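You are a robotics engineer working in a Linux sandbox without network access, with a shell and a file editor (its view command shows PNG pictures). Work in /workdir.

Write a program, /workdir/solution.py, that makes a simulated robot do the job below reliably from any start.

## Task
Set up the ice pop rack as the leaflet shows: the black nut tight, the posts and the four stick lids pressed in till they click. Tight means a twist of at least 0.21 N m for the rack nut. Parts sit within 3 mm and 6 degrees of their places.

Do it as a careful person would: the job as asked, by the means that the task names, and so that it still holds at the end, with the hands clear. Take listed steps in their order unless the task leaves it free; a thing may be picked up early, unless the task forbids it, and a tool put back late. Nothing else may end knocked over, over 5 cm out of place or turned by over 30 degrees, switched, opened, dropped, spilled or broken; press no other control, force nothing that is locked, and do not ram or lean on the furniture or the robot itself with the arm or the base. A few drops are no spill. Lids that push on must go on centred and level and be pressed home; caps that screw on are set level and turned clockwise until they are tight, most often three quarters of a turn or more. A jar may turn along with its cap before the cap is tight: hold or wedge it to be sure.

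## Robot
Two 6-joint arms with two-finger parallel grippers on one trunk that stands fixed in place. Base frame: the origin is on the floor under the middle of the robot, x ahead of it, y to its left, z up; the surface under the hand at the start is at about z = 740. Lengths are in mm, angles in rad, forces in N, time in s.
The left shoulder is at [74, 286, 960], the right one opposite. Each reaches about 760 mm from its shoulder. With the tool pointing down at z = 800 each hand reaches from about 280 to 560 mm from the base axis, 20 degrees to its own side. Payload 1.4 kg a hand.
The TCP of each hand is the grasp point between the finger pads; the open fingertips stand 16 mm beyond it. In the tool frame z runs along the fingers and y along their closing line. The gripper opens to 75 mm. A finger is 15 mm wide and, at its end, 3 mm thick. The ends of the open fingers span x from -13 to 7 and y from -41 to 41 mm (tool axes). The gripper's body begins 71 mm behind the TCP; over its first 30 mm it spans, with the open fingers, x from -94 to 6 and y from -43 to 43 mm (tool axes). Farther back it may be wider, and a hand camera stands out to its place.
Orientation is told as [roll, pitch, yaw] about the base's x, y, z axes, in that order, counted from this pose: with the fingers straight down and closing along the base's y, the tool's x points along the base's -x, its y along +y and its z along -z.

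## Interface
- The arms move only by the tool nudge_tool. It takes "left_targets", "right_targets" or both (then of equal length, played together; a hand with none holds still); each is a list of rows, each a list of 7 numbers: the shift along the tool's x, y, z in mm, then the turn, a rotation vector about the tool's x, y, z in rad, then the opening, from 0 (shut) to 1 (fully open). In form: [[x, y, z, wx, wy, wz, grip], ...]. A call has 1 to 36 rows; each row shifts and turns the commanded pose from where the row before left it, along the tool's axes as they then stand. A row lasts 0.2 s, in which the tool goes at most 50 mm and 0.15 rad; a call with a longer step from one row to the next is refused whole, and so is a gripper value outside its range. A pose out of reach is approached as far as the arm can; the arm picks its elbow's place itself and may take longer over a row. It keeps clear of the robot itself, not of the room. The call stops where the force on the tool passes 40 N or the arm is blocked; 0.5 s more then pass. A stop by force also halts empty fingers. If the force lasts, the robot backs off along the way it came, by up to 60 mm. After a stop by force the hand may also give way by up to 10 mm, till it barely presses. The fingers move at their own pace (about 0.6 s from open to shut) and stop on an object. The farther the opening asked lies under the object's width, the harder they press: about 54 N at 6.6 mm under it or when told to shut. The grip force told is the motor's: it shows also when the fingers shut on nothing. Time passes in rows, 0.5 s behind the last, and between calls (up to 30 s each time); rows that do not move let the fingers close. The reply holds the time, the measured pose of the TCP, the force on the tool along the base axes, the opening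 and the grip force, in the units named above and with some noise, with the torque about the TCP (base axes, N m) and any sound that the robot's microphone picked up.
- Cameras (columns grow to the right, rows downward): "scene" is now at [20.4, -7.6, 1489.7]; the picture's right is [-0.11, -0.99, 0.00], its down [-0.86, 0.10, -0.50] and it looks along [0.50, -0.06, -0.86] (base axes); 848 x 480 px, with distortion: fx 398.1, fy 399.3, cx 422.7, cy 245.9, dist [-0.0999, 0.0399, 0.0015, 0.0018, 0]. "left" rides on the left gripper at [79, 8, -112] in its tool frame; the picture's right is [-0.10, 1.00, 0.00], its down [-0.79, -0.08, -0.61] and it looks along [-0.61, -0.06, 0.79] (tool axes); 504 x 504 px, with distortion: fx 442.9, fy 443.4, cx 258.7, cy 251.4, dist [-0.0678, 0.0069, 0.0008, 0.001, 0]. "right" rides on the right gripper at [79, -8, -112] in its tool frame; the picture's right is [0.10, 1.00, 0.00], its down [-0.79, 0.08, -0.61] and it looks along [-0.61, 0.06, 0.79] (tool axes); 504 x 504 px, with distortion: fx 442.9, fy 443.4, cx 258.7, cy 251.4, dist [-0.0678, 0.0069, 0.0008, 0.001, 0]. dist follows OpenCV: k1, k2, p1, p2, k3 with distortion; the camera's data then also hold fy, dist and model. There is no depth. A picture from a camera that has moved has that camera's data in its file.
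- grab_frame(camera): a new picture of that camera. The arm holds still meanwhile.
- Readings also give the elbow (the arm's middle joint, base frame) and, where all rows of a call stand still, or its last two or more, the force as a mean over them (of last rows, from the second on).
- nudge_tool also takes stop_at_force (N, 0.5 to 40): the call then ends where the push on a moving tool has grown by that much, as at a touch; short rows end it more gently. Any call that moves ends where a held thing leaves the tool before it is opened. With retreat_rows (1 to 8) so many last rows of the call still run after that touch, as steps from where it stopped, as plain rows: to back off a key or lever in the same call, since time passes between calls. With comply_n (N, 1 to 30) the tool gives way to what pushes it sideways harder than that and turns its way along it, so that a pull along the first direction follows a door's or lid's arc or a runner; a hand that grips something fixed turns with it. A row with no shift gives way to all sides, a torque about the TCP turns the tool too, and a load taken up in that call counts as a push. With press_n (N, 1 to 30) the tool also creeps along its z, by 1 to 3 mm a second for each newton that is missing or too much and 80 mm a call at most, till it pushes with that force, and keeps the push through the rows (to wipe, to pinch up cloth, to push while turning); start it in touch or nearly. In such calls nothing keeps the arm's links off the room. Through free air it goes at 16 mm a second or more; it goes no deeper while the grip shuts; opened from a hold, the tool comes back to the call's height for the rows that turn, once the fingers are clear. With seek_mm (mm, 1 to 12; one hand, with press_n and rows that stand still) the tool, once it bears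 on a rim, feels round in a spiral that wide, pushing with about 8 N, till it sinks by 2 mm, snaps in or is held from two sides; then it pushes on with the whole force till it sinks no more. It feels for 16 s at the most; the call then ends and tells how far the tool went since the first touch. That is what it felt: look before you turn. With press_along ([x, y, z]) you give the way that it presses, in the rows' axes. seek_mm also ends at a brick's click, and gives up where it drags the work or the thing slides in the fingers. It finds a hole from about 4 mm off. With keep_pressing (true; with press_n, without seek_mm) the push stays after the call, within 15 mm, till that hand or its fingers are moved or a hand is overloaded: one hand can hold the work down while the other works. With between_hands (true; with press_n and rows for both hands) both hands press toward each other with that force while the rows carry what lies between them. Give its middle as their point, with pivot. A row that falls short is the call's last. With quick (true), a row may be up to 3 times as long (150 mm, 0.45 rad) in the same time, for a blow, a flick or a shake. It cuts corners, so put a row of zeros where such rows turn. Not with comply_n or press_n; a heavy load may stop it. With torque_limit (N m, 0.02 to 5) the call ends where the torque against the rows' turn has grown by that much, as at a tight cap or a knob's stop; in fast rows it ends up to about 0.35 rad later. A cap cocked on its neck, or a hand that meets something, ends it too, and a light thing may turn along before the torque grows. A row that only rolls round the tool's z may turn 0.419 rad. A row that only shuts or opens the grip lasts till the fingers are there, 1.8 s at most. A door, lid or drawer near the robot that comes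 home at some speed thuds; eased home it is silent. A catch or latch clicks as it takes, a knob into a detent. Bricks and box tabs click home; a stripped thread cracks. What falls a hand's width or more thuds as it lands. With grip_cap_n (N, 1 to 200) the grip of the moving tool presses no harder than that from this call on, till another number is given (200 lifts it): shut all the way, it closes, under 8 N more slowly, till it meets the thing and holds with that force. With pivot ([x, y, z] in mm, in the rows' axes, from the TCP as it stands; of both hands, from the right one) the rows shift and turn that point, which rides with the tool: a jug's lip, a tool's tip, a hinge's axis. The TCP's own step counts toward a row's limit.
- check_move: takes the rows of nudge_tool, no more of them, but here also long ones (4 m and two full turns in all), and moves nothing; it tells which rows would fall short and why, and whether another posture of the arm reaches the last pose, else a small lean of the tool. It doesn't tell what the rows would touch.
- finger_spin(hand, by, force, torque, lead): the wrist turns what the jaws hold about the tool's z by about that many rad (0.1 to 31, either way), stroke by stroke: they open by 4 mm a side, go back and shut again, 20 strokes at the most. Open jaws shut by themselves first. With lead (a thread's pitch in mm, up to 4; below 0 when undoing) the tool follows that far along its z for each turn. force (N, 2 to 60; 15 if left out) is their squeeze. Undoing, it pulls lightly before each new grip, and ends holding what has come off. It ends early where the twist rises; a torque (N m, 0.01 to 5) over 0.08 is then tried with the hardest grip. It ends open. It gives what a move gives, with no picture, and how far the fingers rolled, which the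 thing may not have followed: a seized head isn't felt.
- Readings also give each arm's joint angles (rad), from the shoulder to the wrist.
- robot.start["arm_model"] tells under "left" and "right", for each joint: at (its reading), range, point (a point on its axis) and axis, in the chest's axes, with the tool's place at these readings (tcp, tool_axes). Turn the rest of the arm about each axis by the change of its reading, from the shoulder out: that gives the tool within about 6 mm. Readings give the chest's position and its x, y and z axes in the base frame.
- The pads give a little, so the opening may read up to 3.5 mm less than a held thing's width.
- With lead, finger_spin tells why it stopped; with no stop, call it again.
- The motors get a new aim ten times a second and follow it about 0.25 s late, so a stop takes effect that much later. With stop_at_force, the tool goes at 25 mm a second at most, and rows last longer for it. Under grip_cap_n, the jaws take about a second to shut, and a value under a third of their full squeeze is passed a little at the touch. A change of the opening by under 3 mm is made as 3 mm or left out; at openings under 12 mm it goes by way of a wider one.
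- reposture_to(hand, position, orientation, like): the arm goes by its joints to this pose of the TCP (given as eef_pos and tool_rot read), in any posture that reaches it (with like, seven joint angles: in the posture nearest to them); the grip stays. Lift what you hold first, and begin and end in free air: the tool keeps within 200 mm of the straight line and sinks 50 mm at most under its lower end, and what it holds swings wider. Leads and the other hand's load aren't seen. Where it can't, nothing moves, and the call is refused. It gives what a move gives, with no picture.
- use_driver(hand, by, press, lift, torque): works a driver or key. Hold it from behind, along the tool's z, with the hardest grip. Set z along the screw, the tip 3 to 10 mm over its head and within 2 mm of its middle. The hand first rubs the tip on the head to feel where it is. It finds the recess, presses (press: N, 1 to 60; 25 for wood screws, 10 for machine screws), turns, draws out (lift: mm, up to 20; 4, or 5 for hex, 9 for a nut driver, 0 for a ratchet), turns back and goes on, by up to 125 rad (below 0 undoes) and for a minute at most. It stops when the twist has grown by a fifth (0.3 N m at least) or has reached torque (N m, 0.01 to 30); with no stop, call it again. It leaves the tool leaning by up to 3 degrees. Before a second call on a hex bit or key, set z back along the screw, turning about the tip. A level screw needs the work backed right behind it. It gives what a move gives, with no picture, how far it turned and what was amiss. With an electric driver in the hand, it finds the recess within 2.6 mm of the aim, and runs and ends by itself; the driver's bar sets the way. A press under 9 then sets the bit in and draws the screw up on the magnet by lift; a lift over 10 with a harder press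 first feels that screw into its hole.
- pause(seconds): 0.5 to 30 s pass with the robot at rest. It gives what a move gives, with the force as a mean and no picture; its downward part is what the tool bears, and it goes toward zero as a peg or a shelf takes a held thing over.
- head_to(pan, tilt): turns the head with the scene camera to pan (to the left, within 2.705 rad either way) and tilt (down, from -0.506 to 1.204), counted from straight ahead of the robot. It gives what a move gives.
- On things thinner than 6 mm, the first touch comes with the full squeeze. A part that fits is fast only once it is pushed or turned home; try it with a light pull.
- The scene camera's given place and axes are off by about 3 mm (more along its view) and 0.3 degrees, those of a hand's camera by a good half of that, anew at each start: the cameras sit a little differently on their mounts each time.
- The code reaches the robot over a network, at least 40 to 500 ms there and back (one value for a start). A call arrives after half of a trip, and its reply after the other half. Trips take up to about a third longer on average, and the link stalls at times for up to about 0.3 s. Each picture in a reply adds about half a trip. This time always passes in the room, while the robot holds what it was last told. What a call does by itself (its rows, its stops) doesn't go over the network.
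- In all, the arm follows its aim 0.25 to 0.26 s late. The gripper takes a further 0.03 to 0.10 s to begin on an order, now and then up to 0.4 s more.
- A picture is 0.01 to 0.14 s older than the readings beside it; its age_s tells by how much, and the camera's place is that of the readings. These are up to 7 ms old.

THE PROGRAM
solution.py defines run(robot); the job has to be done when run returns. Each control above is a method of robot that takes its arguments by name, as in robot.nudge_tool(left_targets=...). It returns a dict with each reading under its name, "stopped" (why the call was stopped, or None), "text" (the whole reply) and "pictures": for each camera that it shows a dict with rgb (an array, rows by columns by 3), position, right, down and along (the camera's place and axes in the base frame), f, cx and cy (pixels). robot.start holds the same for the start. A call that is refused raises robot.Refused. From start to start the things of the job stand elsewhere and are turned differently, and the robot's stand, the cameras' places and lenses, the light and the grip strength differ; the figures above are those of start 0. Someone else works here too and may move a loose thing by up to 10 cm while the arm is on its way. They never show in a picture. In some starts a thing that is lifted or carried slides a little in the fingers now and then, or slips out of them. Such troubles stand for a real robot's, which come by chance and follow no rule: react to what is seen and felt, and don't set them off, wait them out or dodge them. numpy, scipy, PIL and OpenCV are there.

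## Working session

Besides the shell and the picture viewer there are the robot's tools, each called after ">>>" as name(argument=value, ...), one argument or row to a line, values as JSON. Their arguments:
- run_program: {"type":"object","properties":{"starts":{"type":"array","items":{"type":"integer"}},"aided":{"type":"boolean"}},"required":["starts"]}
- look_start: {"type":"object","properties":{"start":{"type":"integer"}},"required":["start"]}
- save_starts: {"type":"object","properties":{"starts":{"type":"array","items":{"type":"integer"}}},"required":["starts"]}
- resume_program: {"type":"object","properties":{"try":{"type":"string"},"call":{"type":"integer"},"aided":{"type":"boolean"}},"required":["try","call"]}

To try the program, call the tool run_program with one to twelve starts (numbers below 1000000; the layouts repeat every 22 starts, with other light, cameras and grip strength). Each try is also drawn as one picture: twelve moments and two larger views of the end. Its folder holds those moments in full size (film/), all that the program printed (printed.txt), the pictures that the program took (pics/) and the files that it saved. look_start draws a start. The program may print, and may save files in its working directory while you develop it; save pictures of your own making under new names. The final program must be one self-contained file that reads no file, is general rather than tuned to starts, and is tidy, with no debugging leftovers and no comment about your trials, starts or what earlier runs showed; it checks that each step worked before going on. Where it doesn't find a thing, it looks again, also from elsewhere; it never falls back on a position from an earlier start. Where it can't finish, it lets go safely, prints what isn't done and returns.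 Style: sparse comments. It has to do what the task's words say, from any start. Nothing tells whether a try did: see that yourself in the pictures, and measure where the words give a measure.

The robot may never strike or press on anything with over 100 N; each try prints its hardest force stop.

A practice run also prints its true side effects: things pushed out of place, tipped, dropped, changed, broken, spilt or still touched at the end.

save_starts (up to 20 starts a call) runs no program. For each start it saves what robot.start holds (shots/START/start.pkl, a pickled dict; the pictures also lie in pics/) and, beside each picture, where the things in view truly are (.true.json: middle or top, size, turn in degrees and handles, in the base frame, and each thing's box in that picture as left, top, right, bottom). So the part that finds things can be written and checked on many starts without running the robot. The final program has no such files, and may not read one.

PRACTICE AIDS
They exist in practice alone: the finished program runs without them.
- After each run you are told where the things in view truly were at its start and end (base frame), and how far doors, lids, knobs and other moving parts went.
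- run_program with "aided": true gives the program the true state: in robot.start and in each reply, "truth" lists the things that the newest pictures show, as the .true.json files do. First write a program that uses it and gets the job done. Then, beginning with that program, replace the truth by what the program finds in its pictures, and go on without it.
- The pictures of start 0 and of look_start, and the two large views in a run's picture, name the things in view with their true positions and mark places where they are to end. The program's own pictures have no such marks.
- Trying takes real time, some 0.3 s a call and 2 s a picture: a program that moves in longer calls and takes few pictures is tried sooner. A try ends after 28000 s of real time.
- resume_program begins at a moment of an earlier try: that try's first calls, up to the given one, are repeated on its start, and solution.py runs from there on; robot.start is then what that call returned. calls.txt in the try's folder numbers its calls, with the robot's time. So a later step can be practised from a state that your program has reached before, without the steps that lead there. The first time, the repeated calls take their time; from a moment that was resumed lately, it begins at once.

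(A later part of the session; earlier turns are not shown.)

View /tmp/m.png

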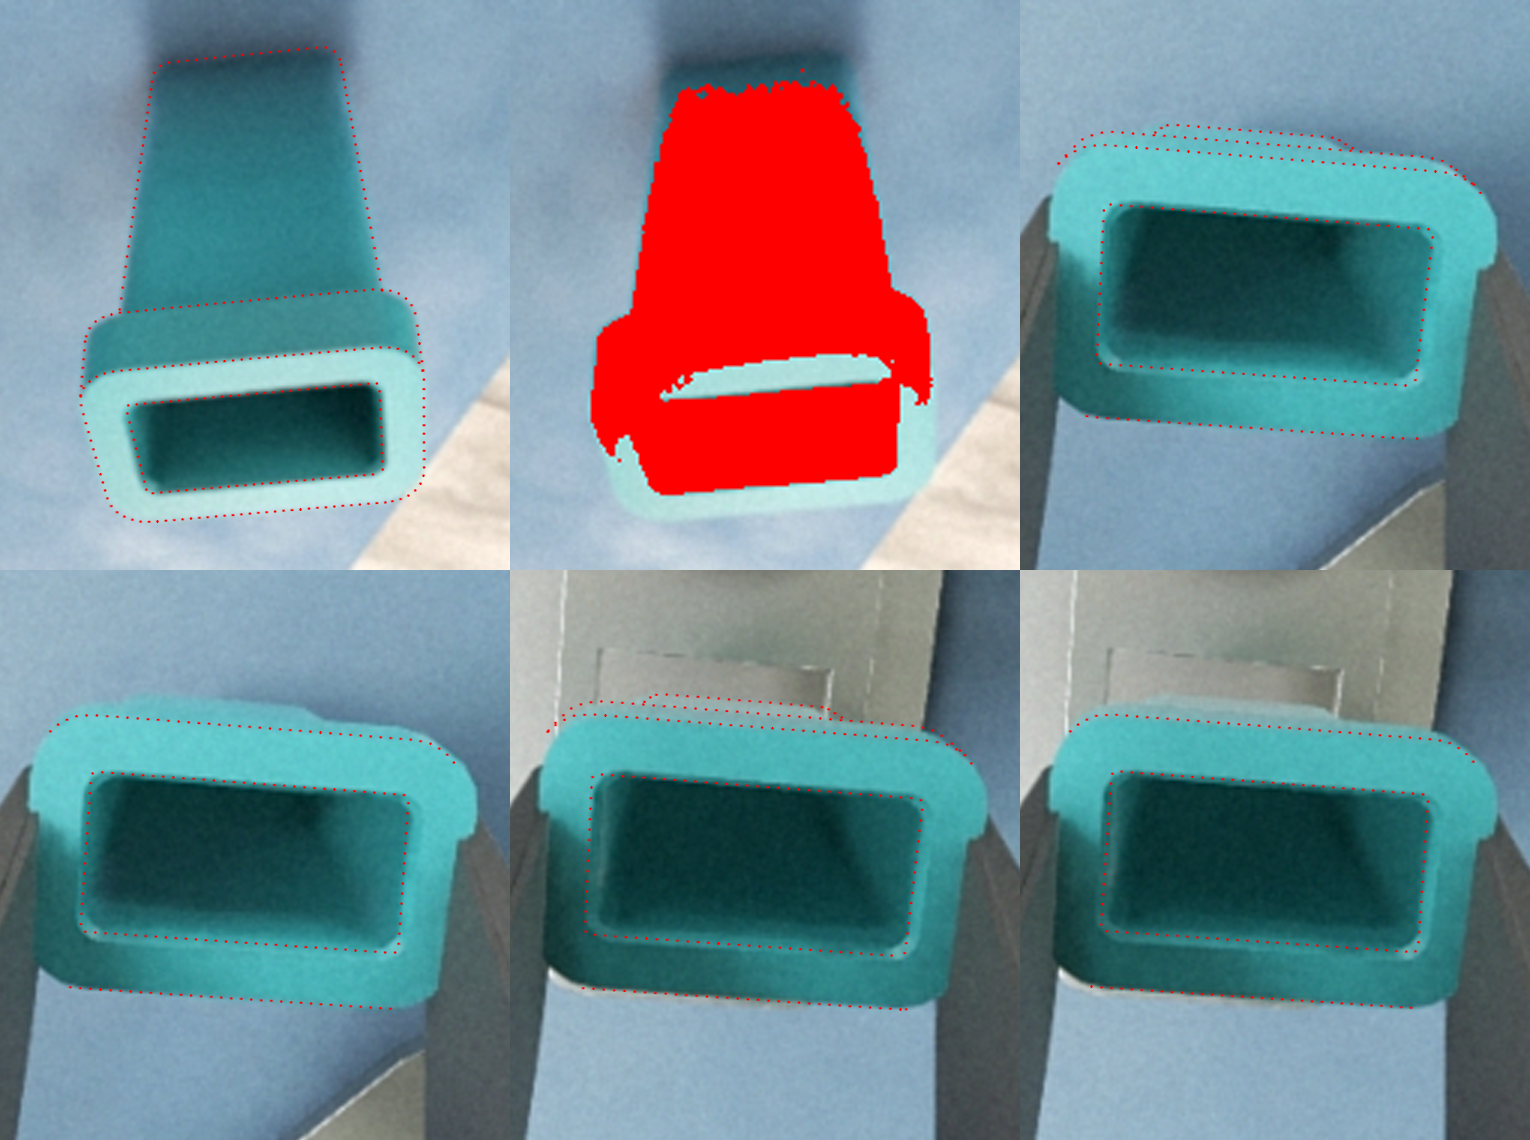

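```bash
cd /workdir && sed -n 59,110p src/d_space.py; grep -h "tracked" runs/017_start*/log.txt | wc -l; for s in 12 13 14 15 16 17 18 19; do grep -A1 "tracked" runs/017_start$s/log.txt | grep -v "^--" | paste - - | sed 's/  */ /g' | awk -v s=$s '{print s": "$0}' | sed -E 's/[0-9]+ [0-9.]+ look [0-9.]+s//; s/(base|lid board|mold board|plate) [0-9.]+ d[0-9.]+;//g' | cut -c1-150; done | head -70
```

```text
    def route(self, arm, goal, hand, rng):
        """Postures that lead the arm to goal, clear of the obstacles; None if there are none."""
        ends = np.array([arm.q, goal])
        nodes = list(ends)
        for q in ends:
            tool = arm.frames(q)[6]
            inward = unit((shoulder(arm.side) - tool[:3, 3]) * [1, 1, 0])
            high = np.array([q[0], 0.1, 1.45, 0.9, np.pi / 2, q[5]])
            nodes += [q + share * (high - q) for share in (0.25, 0.5, 1)]
            nodes += [arm.rough_joints(shift(*inward * pull + [0, 0, up]) @ tool)
                      for up, pull in ((35, 0), (80, 0), (80, 50), (140, 30))]
        for margin, extra in ((14, 0), (14, 14), (7, 14)):
            nodes += [ends[rng.integers(2)] + rng.normal(0, 0.3, 6) for _ in range(extra)]
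            usable = nodes[:2] + [q for q in nodes[2:] if slack(q) > 0.05 and self.gap(arm.balls(q, hand), margin) > margin]
            route = self.cheapest(arm, usable, hand, margin)
            if route:
                return route
        return None

    def cheapest(self, arm, nodes, hand, margin):
        ends = arm.balls(np.array(nodes[:2]), hand)
        tight = np.minimum(self.gap(ends[:, :, None], 0), 0) - 0.5

        def free(a, b):
            balls = arm.balls(between(a, b, 0.025), hand)
            moved_by = norm(balls[:, None, :, :3] - ends[..., :3], axis=-1)
            needed = np.minimum((0.25 * moved_by - 2).min(1), margin)
            least = (0.25 * moved_by - 2 + tight).min(1)
            return (self.gap(balls[:, :, None], np.maximum(needed, 0)[..., None]) > np.minimum(least, margin)).all()

        def cost(a, b):
            return norm((nodes[a] - nodes[b]) * [1.5, 1.2, 1, 0.8, 0.8, 0.6]) + 0.15

        queue, settled = [(0.0, 0.0, (0,))], set()
        while queue:
            _, spent, path = heapq.heappop(queue)
            at = path[-1]
            if at in settled or (len(path) > 1 and not free(nodes[path[-2]], nodes[at])):
                continue
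            if at == 1:
                return [nodes[k] for k in path[1:]]
            settled.add(at)
            for k in set(range(len(nodes))) - settled:
                total = spent + cost(at, k)
                heapq.heappush(queue, (total + (cost(k, 1) if k != 1 else 0), total, path + (k,)))
        return None


23
12: 116 226.5 tracked [1.2 0.2 1. ] [ 4. -0.2 -0.7]	 
12: 266 553.9 tracked [-0.4 0.1 3.7] [-0.9 4.5 0.6]	 round mold 0.79 d2.0;
12: 356 702.2 tracked [-3.5 1.2 3.7] [ -1.8 -15.5 -1.4]	  flat mold 0.80 d13.1; flat lid 0.86 d0.8;
13:  36 87.0 tracked [ 2.5 -0.6 1.1] [0. 0.9 0.1]	   post 0.63 d2.8; post 0.69 d1.6;
13: 408 800.8 tracked [13.2 -0.2 6.4] [ -0.7 -14.4 0.3]	 flat mold 0.74 d5.5;
13: 463 883.5 tracked [-2.1 0.4 7.2] [ 0.9 15. 0.1]	   flat mold 0.83 d11.5; flat lid 0.85 d1.4; flat lid 0.85 d1.8;
13: 516 965.0 tracked [-1.2 -0.3 2.8] [ 0.4 15.2 0.6]	  flat lid 0.81 d0.7; round lid 0.90 d10.9;
14:  52 116.3 tracked [-0.5 0. -1.3] [ 0.4 -3. 0.1]	    flat lid 0.87 d0.9; round lid 0.85 d1.3; post 0.67 d2.0;
14: 272 555.1 tracked [-0.4 0.3 1.1] [ 0.2 3.1 -0.2]	  flat mold 0.77 d1.1;
14: 274 560.8 tracked [ 0.3 0.1 -1.8] [ 0.7 -2.8 0.3]	  flat mold 0.80 d1.2; flat lid 0.84 d0.6; round lid 0.81 d1.3; round lid 0.83 d0.9;
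15:  43 103.5 tracked [ 0.5 -0.1 -0.6] [1.2 3.4 0.5]	    flat lid 0.77 d0.2; round lid 0.74 d0.2; post 0.80 d2.2;
15: 150 285.4 tracked [ 0.7 -0.5 0.7] [ -3.3 -12.8 0. ]	 
15: 177 327.8 tracked [-0.6 -0.1 3. ] [-0.3 4.6 0.1]	 nut 0.96 d2.8;
15: 411 797.0 tracked [-0.6 0.7 2.4] [0.1 1.1 0. ]	  round lid 0.84 d2.1;
15: 602 1137.0 tracked [ 0.1 -0. -0.7] [-0.4 4. 0.5]	 flat lid 0.88 d2.5;
16:  58 132.0 tracked [ 0.9 0. -2.5] [ 0.5 -0.9 -0.9]	     flat lid 0.86 d0.8; post 0.72 d2.5;
16: 107 205.3 tracked [ 0.5 -0.3 0.4] [-1.7 -3.2 -0. ]	 
16: 343 680.2 tracked [-1.4 -0.2 3. ] [ 0.3 0. -0.4]	 round lid 0.86 d3.3;
18: 263 577.2 tracked [ 0. -0.5 7. ] [-1.3 6.4 -1.1]	 round mold 0.88 d4.4;
18: 480 976.8 tracked [ 0.9 -0. -0.7] [-0.1 -3.7 -0.1]	   flat lid 0.74 d0.9; flat lid 0.94 d1.0;
18: 484 981.7 tracked [-0.6 0. 0.5] [ 0.1 5. -0.2]	   flat lid 0.77 d0.9; flat lid 0.95 d1.5;
19: 378 703.2 tracked [-1.8 -0.2 2. ] [ 0.1 -0.3 -0. ]	 flat mold 0.88 d2.9;
19: 490 898.4 tracked [-1.6 -0. 4.2] [ 0.1 -0.1 0.2]	 round lid 0.88 d4.6;
```

```bash
cd /workdir; wc -l src/*; ls runs | tail -5
```

```text
   178 src/a_geometry.py
   247 src/b_shapes.py
   225 src/c_arm.py
   106 src/d_space.py
   309 src/e_view.py
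   498 src/f_world.py
   236 src/g_plan.py
   476 src/h_job.py
  2275 total
017_start15
017_start16
017_start17
017_start18
017_start19
```

```bash
cd /workdir; cat src/f_world.py
```

```text
# ---------------------------------------------------------------- the world

FIT_FLOOR = np.r_[0.3, 0.3, 0.3, rad([0.25, 0.25, 0.15])]
ON_TABLE = np.r_[60, 60, 0.3, rad([0.1, 0.1, 15])]
STANDING = np.r_[12, 12, 4, rad([0.3, 0.3, 15])]
LYING = np.r_[12, 12, 4, rad([7, 7, 12])]
ROUGHLY = np.r_[4, 4, 3, rad([2, 2, 2])]
SHIFTED = np.r_[1, 1, 1, rad([1.2, 1.2, 1.2])]
GRIPPED = np.r_[2, 1, 2, rad([2, 3, 2])]
SLID = np.r_[4, 1.5, 4, rad([2.5, 3.5, 2.5])]
CREPT = np.r_[0.8, 0.4, 0.8, rad([0.6, 1.2, 0.6])]
BUMPED = np.r_[0.7, 0.7, 0, rad([0, 0, 0.3])]
SLIPPED = np.r_[6, 6, 6, rad([7, 7, 7])]
FALLEN = np.r_[5, 5, 9, rad([7, 7, 2])]
SHOVED = np.r_[45, 45, 0.3, rad([0.1, 0.1, 10])]
GOOD, FAIR, FAINT = 0.62, 0.5, 0.35


class Thing:
    """A thing with its pose: in the base frame, or in the tool's frame while an arm holds it."""

    def __init__(self, kind, pose, slot):
        self.kind, self.shape, self.tint = kind, SHAPES[kind], TINTS.get(kind, "solid")
        self.pose, self.slot, self.holder = pose, slot, None

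    def place(self):
        return self.holder.tool() @ self.pose if self.holder else self.pose

    def middle(self):
        return apply(self.place(), self.shape.middle)

    def scatter(self, spread):
        """The covariance of a nudge with this spread; a held thing turns about the pads."""
        lever = np.eye(6)
        if self.holder:
            lever[:3, 3:] = np.cross(np.eye(3), apply(self.pose, self.shape.middle) - PAD).T
        return (lever * np.square(spread)) @ lever.T

    def grounded(self):
        """The pose, raised if it would sink into the table."""
        return shift(z=max(TABLE - apply(self.pose, self.shape.corners)[:, Z].min(), 0)) @ self.pose


class World:
    """The arms' errors and the things' poses, estimated together by one Kalman filter."""

    def __init__(self, robot):
        self.robot, self.rng = robot, np.random.default_rng(0)
        self.arms = [Arm(robot, name) for name in ("left", "right")]
        self.covariance = np.diag(np.tile(ERROR_SPREAD, 2) ** 2)
        self.things, self.seated, self.lost = [], [], {}
        self.scenery = blind_heights()

    def all(self, kind):
        return [thing for thing in self.things if thing.kind == kind]

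    @property
    def rack(self):
        return self.all("base")[0]

    def seat(self, kind, x):
        return self.rack.pose @ shift(x, 0, SEATS[kind].z)

    def open_seats(self, kind):
        return [x for x in SEATS[kind].xs if (kind, x) not in self.seated]

    def short_of(self, kind):
        return len(self.all(kind)) < (len(self.open_seats(kind)) if kind in SEATS else 1)

    def holders(self, kind):
        """Where a part can stand off the rack: the host, the pose on it, and how deep it sits."""
        if kind == "plate":
            return [(rest, shift(z=REST), 5) for rest in self.all("plate rest")]
        if kind == "post":
            return [(board, shift(*at, 9.4), 10) for board in self.all("mold board") for at in HOLDERS]
        return [(board, shift(*at, 64.8) @ spin(Z, turn), 51) for board in self.all("lid board")
                for at in TUBES for turn in headings(kind, np.eye(4), 12) if "lid" in kind]

    def standing(self, kind):
        """The hosts and poses of a part that stands in a holder or, when its turn has come, loose in a seat."""
        places = [(host, host.pose @ local) for host, local, _ in self.holders(kind)]
        if kind == next(filter(self.open_seats, SEATS)):
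            places += [(self.rack, self.seat(kind, x) @ shift(z=SEATS[kind].drop / 2)) for x in self.open_seats(kind)]
        return places

    def sits(self, thing, x):
        miss = offset(thing.shape, self.seat(thing.kind, x), thing.pose)
        return norm(miss[:3]) < 3 and lean(thing.pose) < rad(5)

    def join(self, thing, x):
        """Makes a seated part a piece of the rack."""
        self.seated.append((thing.kind, x))
        self.forget(thing)
        self.rack.shape = rack_shape(self.seated)

    def add(self, kind, pose, spread, parent=None):
        taken = {thing.slot[0] for thing in self.things}
        first = min(set(range(2 * len(ERROR_MEAN), len(self.covariance) + 1, 6)) - taken)
        thing = Thing(kind, pose, first + np.arange(6))
        self.covariance = np.pad(self.covariance, (0, max(first + 6 - len(self.covariance), 0)))
        self.things.append(thing)
        self.reset(thing, pose, spread, parent)
        return thing

    def forget(self, thing):
        self.things.remove(thing)
        if thing.holder:
            thing.holder.held = None

    def lose(self, thing):
        self.lost[thing.kind] = thing.middle()
        self.forget(thing)

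    def attach(self, arm, thing, grasp):
        """Puts a part into the hand; the jaws have centred it and turned it into line."""
        thing.holder, arm.held, arm.grasp, arm.held_width = arm, thing, grasp, arm.width
        arm.taken = arm.squared(inv(arm.tool()) @ thing.grounded())
        self.reset(thing, arm.taken, GRIPPED)

    def detach(self, arm, pose, host):
        thing = arm.held
        thing.holder, arm.held, thing.shape = None, None, SHAPES[thing.kind]
        self.reset(thing, pose, ROUGHLY if host is self.rack else SLIPPED * 0.7, host)

    def reset(self, thing, pose, spread, parent=None):
        """Starts the estimate of a thing afresh, tied to a parent if it has one."""
        thing.pose = pose
        link = np.eye(len(self.covariance))
        link[thing.slot] = 0
        if parent:
            link[thing.slot, parent.slot] = 1
            link[np.ix_(thing.slot[:3], parent.slot[3:])] = np.cross(np.eye(3), thing.middle() - parent.middle()).T
        self.covariance = link @ self.covariance @ link.T
        self.loosen(thing, spread)

    def loosen(self, thing, spread):
        self.covariance[np.ix_(thing.slot, thing.slot)] += thing.scatter(spread)

    def attend(self, view):
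        """Moves the local part of the arm's error to the posture of a view."""
        arm = view.arm
        kept, slot = arm.nearness(view.q), arm.slot[LOCAL]
        arm.error[LOCAL] *= kept
        arm.anchor = view.q
        self.covariance[slot] *= kept
        self.covariance[:, slot] *= kept
        self.covariance[slot, slot] += (1 - kept**2) * ERROR_SPREAD[LOCAL] ** 2
        view.refresh()

    def link(self, view, thing):
        """How the filter's state nudges a thing against the camera."""
        rows, arm = np.zeros((6, len(self.covariance))), view.arm
        camera = arm.sensitivity(view.q, thing.middle())
        if thing.holder:
            rows[:, arm.slot[LENS]] = -camera[:, LENS]
            rows[:, thing.slot] = np.kron(np.eye(2), arm.tool()[:3, :3])
        else:
            rows[:, arm.slot], rows[:, thing.slot] = -camera, np.eye(6)
        return rows

    def in_front(self, view, shape, pose, but=None):
        """The things that may hide some of a shape from the camera."""
        sight = apply(pose, shape.middle) - view.eye
        near = []
        for other in self.things:
            to_other = other.middle() - view.eye
            apart_by = np.arccos(np.clip(unit(sight) @ unit(to_other), -1, 1))
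            if other is not but and apart_by < 1.1 * (shape.radius / norm(sight) + other.shape.radius / norm(to_other)):
                near.append((other.shape, other.place()))
        return near

    def fit(self, view, thing, spread=0.0, pose=None):
        """Fits a thing near its pose, or near another, within the filter's doubt and a further spread."""
        pose, rows = thing.place() if pose is None else pose, self.link(view, thing)
        own = rows[:, thing.slot]
        doubt = rows @ self.covariance @ rows.T + own @ thing.scatter(spread) @ own.T + np.diag(FIT_FLOOR**2)
        return view.locate(thing.shape, thing.tint, pose, doubt, self.in_front(view, thing.shape, pose, thing), self.rng)

    def update(self, view, thing, fit):
        """Takes a fit into the filter; False if it is too far from what was expected."""
        seen = view.into @ fit.pose
        information = np.linalg.solve(np.eye(6) + fit.information * FIT_FLOOR**2, fit.information)
        total = np.zeros(len(self.covariance))
        for attempt in range(4):
            rows, miss = self.link(view, thing), offset(thing.shape, thing.place(), view.camera @ seen)
            weight = np.linalg.solve(np.eye(6) + information @ rows @ self.covariance @ rows.T, information)
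            if attempt == 0 and miss @ weight @ miss > 40:
                return False
            gain = self.covariance @ rows.T @ weight
            step = gain @ (miss + rows @ total) - total
            total += step
            for arm in self.arms:
                arm.error += step[arm.slot]
            for other in self.things:
                other.pose = nudged(other.shape, other.pose, step[other.slot])
            view.refresh()
            if norm((rows @ step) / FIT_FLOOR) < 8:
                break
        self.covariance -= gain @ rows @ self.covariance
        self.covariance = (self.covariance + self.covariance.T) / 2
        view.used[thing] = fit.score
        return True

    def digest(self, views, things):
        """Uses every clear sighting of the things in the views."""
        for view in views:
            self.attend(view)
            for thing in things:
                if thing not in view.used:
                    fit = self.fit(view, thing)
                    if fit.score > FAIR and fit.share > 0.3:
                        self.update(view, thing, fit)

    def find_flat(self, kind, views):
        """Finds the base, the plate or a board by its footprint."""
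        maps = []
        for view in views:
            self.attend(view)
            maps.append(view.ground())
        if kind == "base":
            leads = [(match, pose, view) for view, ground in zip(views, maps) for match, pose in footprints(kind, ground)]
        else:
            known = relief([thing for thing in self.things if thing.tint == "solid"])[::2, ::2] > TABLE
            ground = np.sum(maps, 0) / (np.abs(maps).sum(0) + np.float32(0.1)) * ~known
            leads = [(match, pose, view) for match, pose in footprints(kind, ground) for view in self.facing(views, kind, pose)]
        best = (0.0, None, None, None)
        for _, pose, view in sorted(leads, key=lambda lead: -lead[0])[:5]:
            for turn in (0, np.pi)[:1 + (kind == "mold board")]:
                thing = self.add(kind, pose @ spin(Z, turn), ON_TABLE * [0.15, 0.15, 1, 1, 1, 0.2])
                self.attend(view)
                fit = self.fit(view, thing)
                self.forget(thing)
                if fit.score > (GOOD if kind == "base" else FAIR) and fit.share > 0.45 and fit.score + 0.3 * fit.share > best[0]:
                    best = (fit.score + 0.3 * fit.share, thing.pose, view, view.into @ fit.pose, fit)
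        if not best[0]:
            return None
        _, pose, view, seen, fit = best
        thing = self.add(kind, pose, ON_TABLE)
        self.attend(view)
        self.update(view, thing, fit._replace(pose=view.camera @ seen))
        self.digest(views, [thing])
        return thing

    def facing(self, views, kind, pose, count=2):
        shares = [view.outline(SHAPES[kind], pose, [], 80)[1] for view in views]
        return [views[k] for k in np.argsort(shares)[::-1][:count]]

    def covered(self, view, kind):
        """Where known things show in the colour of a kind."""
        mask = np.zeros_like(view.clear)
        for thing in self.things:
            if thing.kind == kind:
                mask |= view.silhouette(thing.shape, thing.place())
        for x in set(SEATS[kind].xs) - set(self.open_seats(kind)):
            mask |= view.silhouette(SHAPES[kind], self.seat(kind, x))
        return grow(mask, 3)

    def find_parts(self, kind, views, tumbled, floor):
        """Finds parts of a kind as patches of their colour that nothing known accounts for."""
        tint, tried = TINTS[kind], set()
        while True:
            blobs, known = [], {}
            for view in views:
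                self.attend(view)
                known[view] = self.covered(view, kind)
                blobs += [blob for blob in view.blobs(kind, view.tints[tint] & ~known[view])
                          if self.on_table(blob.point) and (view, *blob.centre) not in tried]
            for view, centre, _, _ in sorted(blobs, key=lambda blob: -blob.merit):
                tried.add((view, *centre))
                self.attend(view)
                guesses = view.guesses(kind, centre, view.tints[tint], view.clear & ~known[view], tumbled, floor)
                guesses += [pose for _, pose in self.standing(kind) if lookup(view.silhouette(SHAPES[kind], pose), centre)]
                if self.identify(kind, view, guesses, views):
                    break
            else:
                return

    def identify(self, kind, view, guesses, views):
        """Adds a part by the guess that fits the view well and the other views best; False if there is none."""
        def refined(view, pose, spread):
            others = self.in_front(view, shape, pose)
            return view.refine(shape, TINTS.get(kind, "solid"), pose, pose, np.diag(spread**2), others, 7)

        shape, space, best = SHAPES[kind], Space(relief(self.things)), (0.0, None)
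        for guess in guesses:
            fit = refined(view, guess, settled(kind, guess)[1])
            if fit.score > FAIR and fit.share > 0.42 and self.framed(view, kind, fit.pose):
                rest = self.facing([other for other in views if other is not view], kind, fit.pose)
                fits = [fit] + [refined(other, fit.pose, ROUGHLY) for other in rest]
                score, rank = np.average([(f.score, f.rank) for f in fits], 0, [f.share**2 for f in fits])
                balls = carry(fit.pose, shape.balls)
                afloat = max(space.gap(balls, 2), TABLE - balls[:, Z].min(), 2) - 2
                bonus = 0.03 * (guess[Z, Z] > 0.9) - 0.012 * afloat
                if score + bonus > GOOD and rank + bonus > best[0]:
                    best = (rank + bonus, fit.pose)
        if best[0]:
            self.digest([view, *views], [self.add(kind, *settled(kind, best[1]))])
        return best[0] > 0

    def framed(self, view, kind, pose):
        """Whether a colourless part shows amid the table and known things, unlike a pattern on the scenery."""
        own = view.silhouette(SHAPES[kind], pose)
        around, known = grow(own, 14) & ~grow(own, 4) & view.clear, ~view.tints["grey"]
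        for thing in self.things:
            known |= view.silhouette(thing.shape, thing.place())
        return (around & ~grow(known, 2)).sum() <= {"post": 0.2, "nut": 0.5}.get(kind, 1) * around.sum()

    def look(self, arm):
        """Takes a picture and brings everything in it up to date."""
        view = View(arm, arm.picture())
        self.attend(view)
        doubtful = []
        for thing in sorted(self.things, key=lambda thing: -thing.shape.radius):
            if thing.holder is arm:
                self.track(view, thing)
            elif thing.kind != "plate rest" and not thing.holder:
                fit = self.fit(view, thing)
                if fit.share > 0.15 and not (fit.score > FAIR and self.update(view, thing, fit)):
                    doubtful.append((thing, fit))
        for thing, fit in doubtful:
            if fit.share > 0.3 and not self.regain(view, thing, fit) and self.missing(view, thing, fit):
                self.lose(thing)
        return view

    def track(self, view, thing):
        """Follows a held part, which may have slid or turned in the jaws."""
        def merit(other):
            return other.rank * min(other.share / max(fit.share, 0.25) + 0.2, 1)

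        arm = thing.holder
        thing.shape = held_shape(thing.kind, round(arm.width * 5) / 5)
        self.loosen(thing, CREPT)
        fit, taken = self.fit(view, thing), self.fit(view, thing, GRIPPED, arm.tool() @ arm.taken)
        starts = arm.tool() @ about(PAD, spin(Y, np.linspace(-0.4, 0.4, 5))) @ arm.squared(thing.pose)
        wide = max((self.fit(view, thing, SLID, pose) for pose in starts), key=merit)
        wide = max(wide, self.fit(view, thing, GRIPPED, wide.pose), key=merit)
        other, margin = max((taken, 0.015), (wide, 0.06), key=lambda item: merit(item[0]) - item[1])
        if merit(other) - margin > merit(fit) and other.score > FAIR and other.share > 0.25:
            self.reset(thing, inv(arm.tool()) @ other.pose, GRIPPED)
            fit = other
        if fit.share > 0.15 and fit.score > FAIR:
            self.update(view, thing, fit)
        elif fit.share > 0.3 and self.missing(view, thing, fit):
            raise Setback(f"the {thing.kind} has turned in the hand")

    def confirm(self, view, thing):
        """Finds a part afresh if a close view does not bear it out."""
        kind, score = thing.kind, view.used.get(thing, 0)
        if kind == "post" and thing in self.things:
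            if lean(thing.pose) < 0.5:
                return
            reverse = thing.pose @ about(thing.shape.middle, spin(X, np.pi))
            if self.fit(view, thing, SHIFTED, reverse).rank > self.fit(view, thing, SHIFTED).rank + 0.03:
                thing.pose = reverse
        if kind in TINTS and score < GOOD:
            if thing in self.things:
                self.lose(thing)
            count = len(self.things)
            self.find(kind, [view])
            if len(self.things) == count and score > FAIR:
                self.things.append(thing)
                self.reset(thing, thing.pose, ROUGHLY)

    def regain(self, view, thing, old):
        """Looks for a thing somewhat away from where it was."""
        for spread in (SLIPPED,) if thing.kind in TINTS else (SLIPPED, SHOVED):
            if lean(thing.pose) < 0.02:
                spread = np.minimum(spread, ON_TABLE)
            fit = self.fit(view, thing, spread)
            if fit.score > max(GOOD, old.score - 0.03) and fit.share > 0.3:
                self.loosen(thing, spread)
                return self.update(view, thing, fit)
        return False

    def missing(self, view, thing, fit):
        """Whether the picture shows that a thing is not where it was."""
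        if thing.kind == "post" and fit.share > 0.6 and fit.score < 0.2:
            return True
        pose = thing.place()
        points = apply(pose, thing.shape.balls[:, :3])
        for other, at in self.in_front(view, thing.shape, pose, thing):
            points = points[~other.hides(apply(inv(at), points), apply(inv(at), view.eye))]
        uv = view.pixels(points)
        uv = uv[lookup(grow(view.silhouette(thing.shape, pose), -2) & view.clear, uv)]
        return len(uv) > 8 and lookup(view.tints[thing.tint], uv).mean() < 0.45 and thing.kind != "base"

    def find_standing_posts(self, views):
        """Finds the posts that stand in holders or sockets; from straight above they look like the rims."""
        for host, pose in self.standing("post"):
            if self.short_of("post") and all(apart(pose, post.pose)[0] > 20 for post in self.all("post")):
                post, scores, lengths = self.add("post", pose, SHIFTED * 0.6, host), [0.0], [15.0]
                for view in self.facing(views, "post", pose, 4):
                    self.attend(view)
                    fit = self.fit(view, post)
                    scores.append(fit.score)
                    lengths.append(norm(np.ptp(view.pixels(apply(pose, post.shape.middles)), axis=0)) * (fit.share > 0.5))
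                if np.average(scores, weights=np.square(lengths)) < FAINT:
                    self.forget(post)

    def find_lying_posts(self, views):
        """Finds posts by the streaks of light along them."""
        body, leads = np.transpose(lattice(np.arange(-32, 33), np.arange(-9, 10), [0])), []
        for view in views if self.short_of("post") else []:
            self.attend(view)
            grain = view.grain_map(grow(view.tints["grey"], 1) & ~self.covered(view, "post"), TABLE + 13)[0]
            leads += [(match, shift(z=TABLE + 13) @ pose, view) for match, pose in traces(grain, body, np.eye(3)[:1].repeat(len(body), 0), 1)
                      if match > 0.52 and self.on_table(pose[:3, 3])]
        for _, pose, view in sorted(leads, key=lambda lead: -lead[0])[:8]:
            self.attend(view)
            if self.short_of("post") and not lookup(self.covered(view, "post"), view.pixels(pose[:3, 3])):
                self.identify("post", view, view.lying(pose), views)

    def find_fallen_plate(self, views):
        """Finds the plate by its edges, at whatever height it has come to rest."""
        shape, leads = SHAPES["plate"], []
        edges = shape.outline(np.array([0, 0, 1e4]), 2e-4)
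        for height in TABLE + np.array([7, 19, 40, 65, 95]):
            maps = []
            for view in views:
                self.attend(view)
                maps.append(view.grain_map(view.clear, height))
            grain, seen = (np.sum(a, 0) for a in zip(*maps))
            leads += [(match, shift(z=height - 5) @ pose) for match, pose in
                      traces(grain / (seen[..., None] + 0.3), edges.points, edges.tangents, 2)[:3] if self.on_table(pose[:3, 3])]
        for _, pose in sorted(leads, key=lambda lead: -lead[0])[:6]:
            view = self.facing(views, "plate", pose)[0]
            self.attend(view)
            others = self.in_front(view, shape, pose)
            guesses = [view.locate(shape, "solid", pose, np.diag(FALLEN**2), others, self.rng).pose for _ in range(4)]
            if self.identify("plate", view, guesses, views):
                return

    def find(self, kind, views):
        if kind == "post":
            self.find_standing_posts(views)
            self.find_lying_posts(views)
        elif kind in TINTS:
            for tumbled, floor in ((False, 3), (True, 5), (True, 95)):
                if self.short_of(kind):
                    self.find_parts(kind, views, tumbled, TABLE + floor)
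        elif self.short_of(kind) and kind == "plate" and self.all("plate rest"):
            self.find_fallen_plate(views)
        elif self.short_of(kind):
            thing = self.find_flat(kind, views)
            if thing and kind == "plate":
                self.add("plate rest", thing.pose @ shift(z=-REST), np.zeros(6), thing)

    def map_scenery(self, views):
        """Takes what stands behind the rack, and was never seen as bare table, as a steep wall."""
        bare = grow(relief(self.things)[::2, ::2] > TABLE, 3)
        for view in views:
            self.attend(view)
            bare |= view.ground() < 0
        unknown = grow(grow(~bare, -6), 6) & (CELLS[::2, ::2, X] > self.rack.middle()[X] + 120)
        rows = np.arange(len(unknown))[:, None]
        behind_foot = (rows - np.maximum.accumulate(rows * ~unknown)) * 2 * CELL
        heights = np.minimum(TABLE + 30 * unknown + 4 * behind_foot, 1020)
        self.scenery = np.maximum(robot_heights(), np.float32(np.kron(heights, np.ones((2, 2)))))

    def space(self, without=(), rack=None, least=0.0):
        """The obstacles, if need be with another shape for the rack or a least height all over the table."""
        heights = np.maximum(self.scenery.clip(least), relief([thing for thing in self.things if thing not in without]))
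        return Space(stamp(heights, rack, self.rack.pose) if rack else heights)

    def in_the_way(self, shape, pose, but, margin=4.0):
        """The loose parts that touch a shape, or lie over it."""
        raised = inv(shift(z=np.arange(0.0, 90, 6)) @ pose)
        return [thing for thing in self.things if thing.kind in SEATS and thing is not but and not thing.holder
                and norm(thing.middle() - apply(pose, shape.middle)) < shape.radius + thing.shape.radius + 90
                and shape.clearance(carry(raised @ thing.pose, thing.shape.balls)).min() < margin]

    def neighbours(self, thing):
        """The loose parts near a part, nearest first."""
        distances = {other: norm(other.middle() - thing.middle()) for other in self.things if other.kind in TINTS}
        return [other for other in sorted(distances, key=distances.get) if 0 < distances[other] < 130]

    def on_table(self, point):
        rack = self.rack.middle()
        return -230 < point[X] - rack[X] < 330 and abs(point[Y] - rack[Y]) < 700


def relief(things):
    """The height map of the table with those of the things that no hand holds."""
    heights = np.full(GRID, TABLE, np.float32)
    for thing in things:
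        if not thing.holder:
            heights = stamp(heights, thing.shape, thing.pose)
    return heights


def settled(kind, pose):
    """A pose and its spread; what nearly stands on end does so exactly."""
    if kind == "plate":
        return pose, SLIPPED / 2
    if abs(pose[Z, Z]) < np.cos(rad(14)):
        return pose, LYING
    upright = align(pose[:3, Z], [0, 0, np.sign(pose[Z, Z])])
    return about(apply(pose, SHAPES[kind].middle), upright) @ pose, STANDING
```

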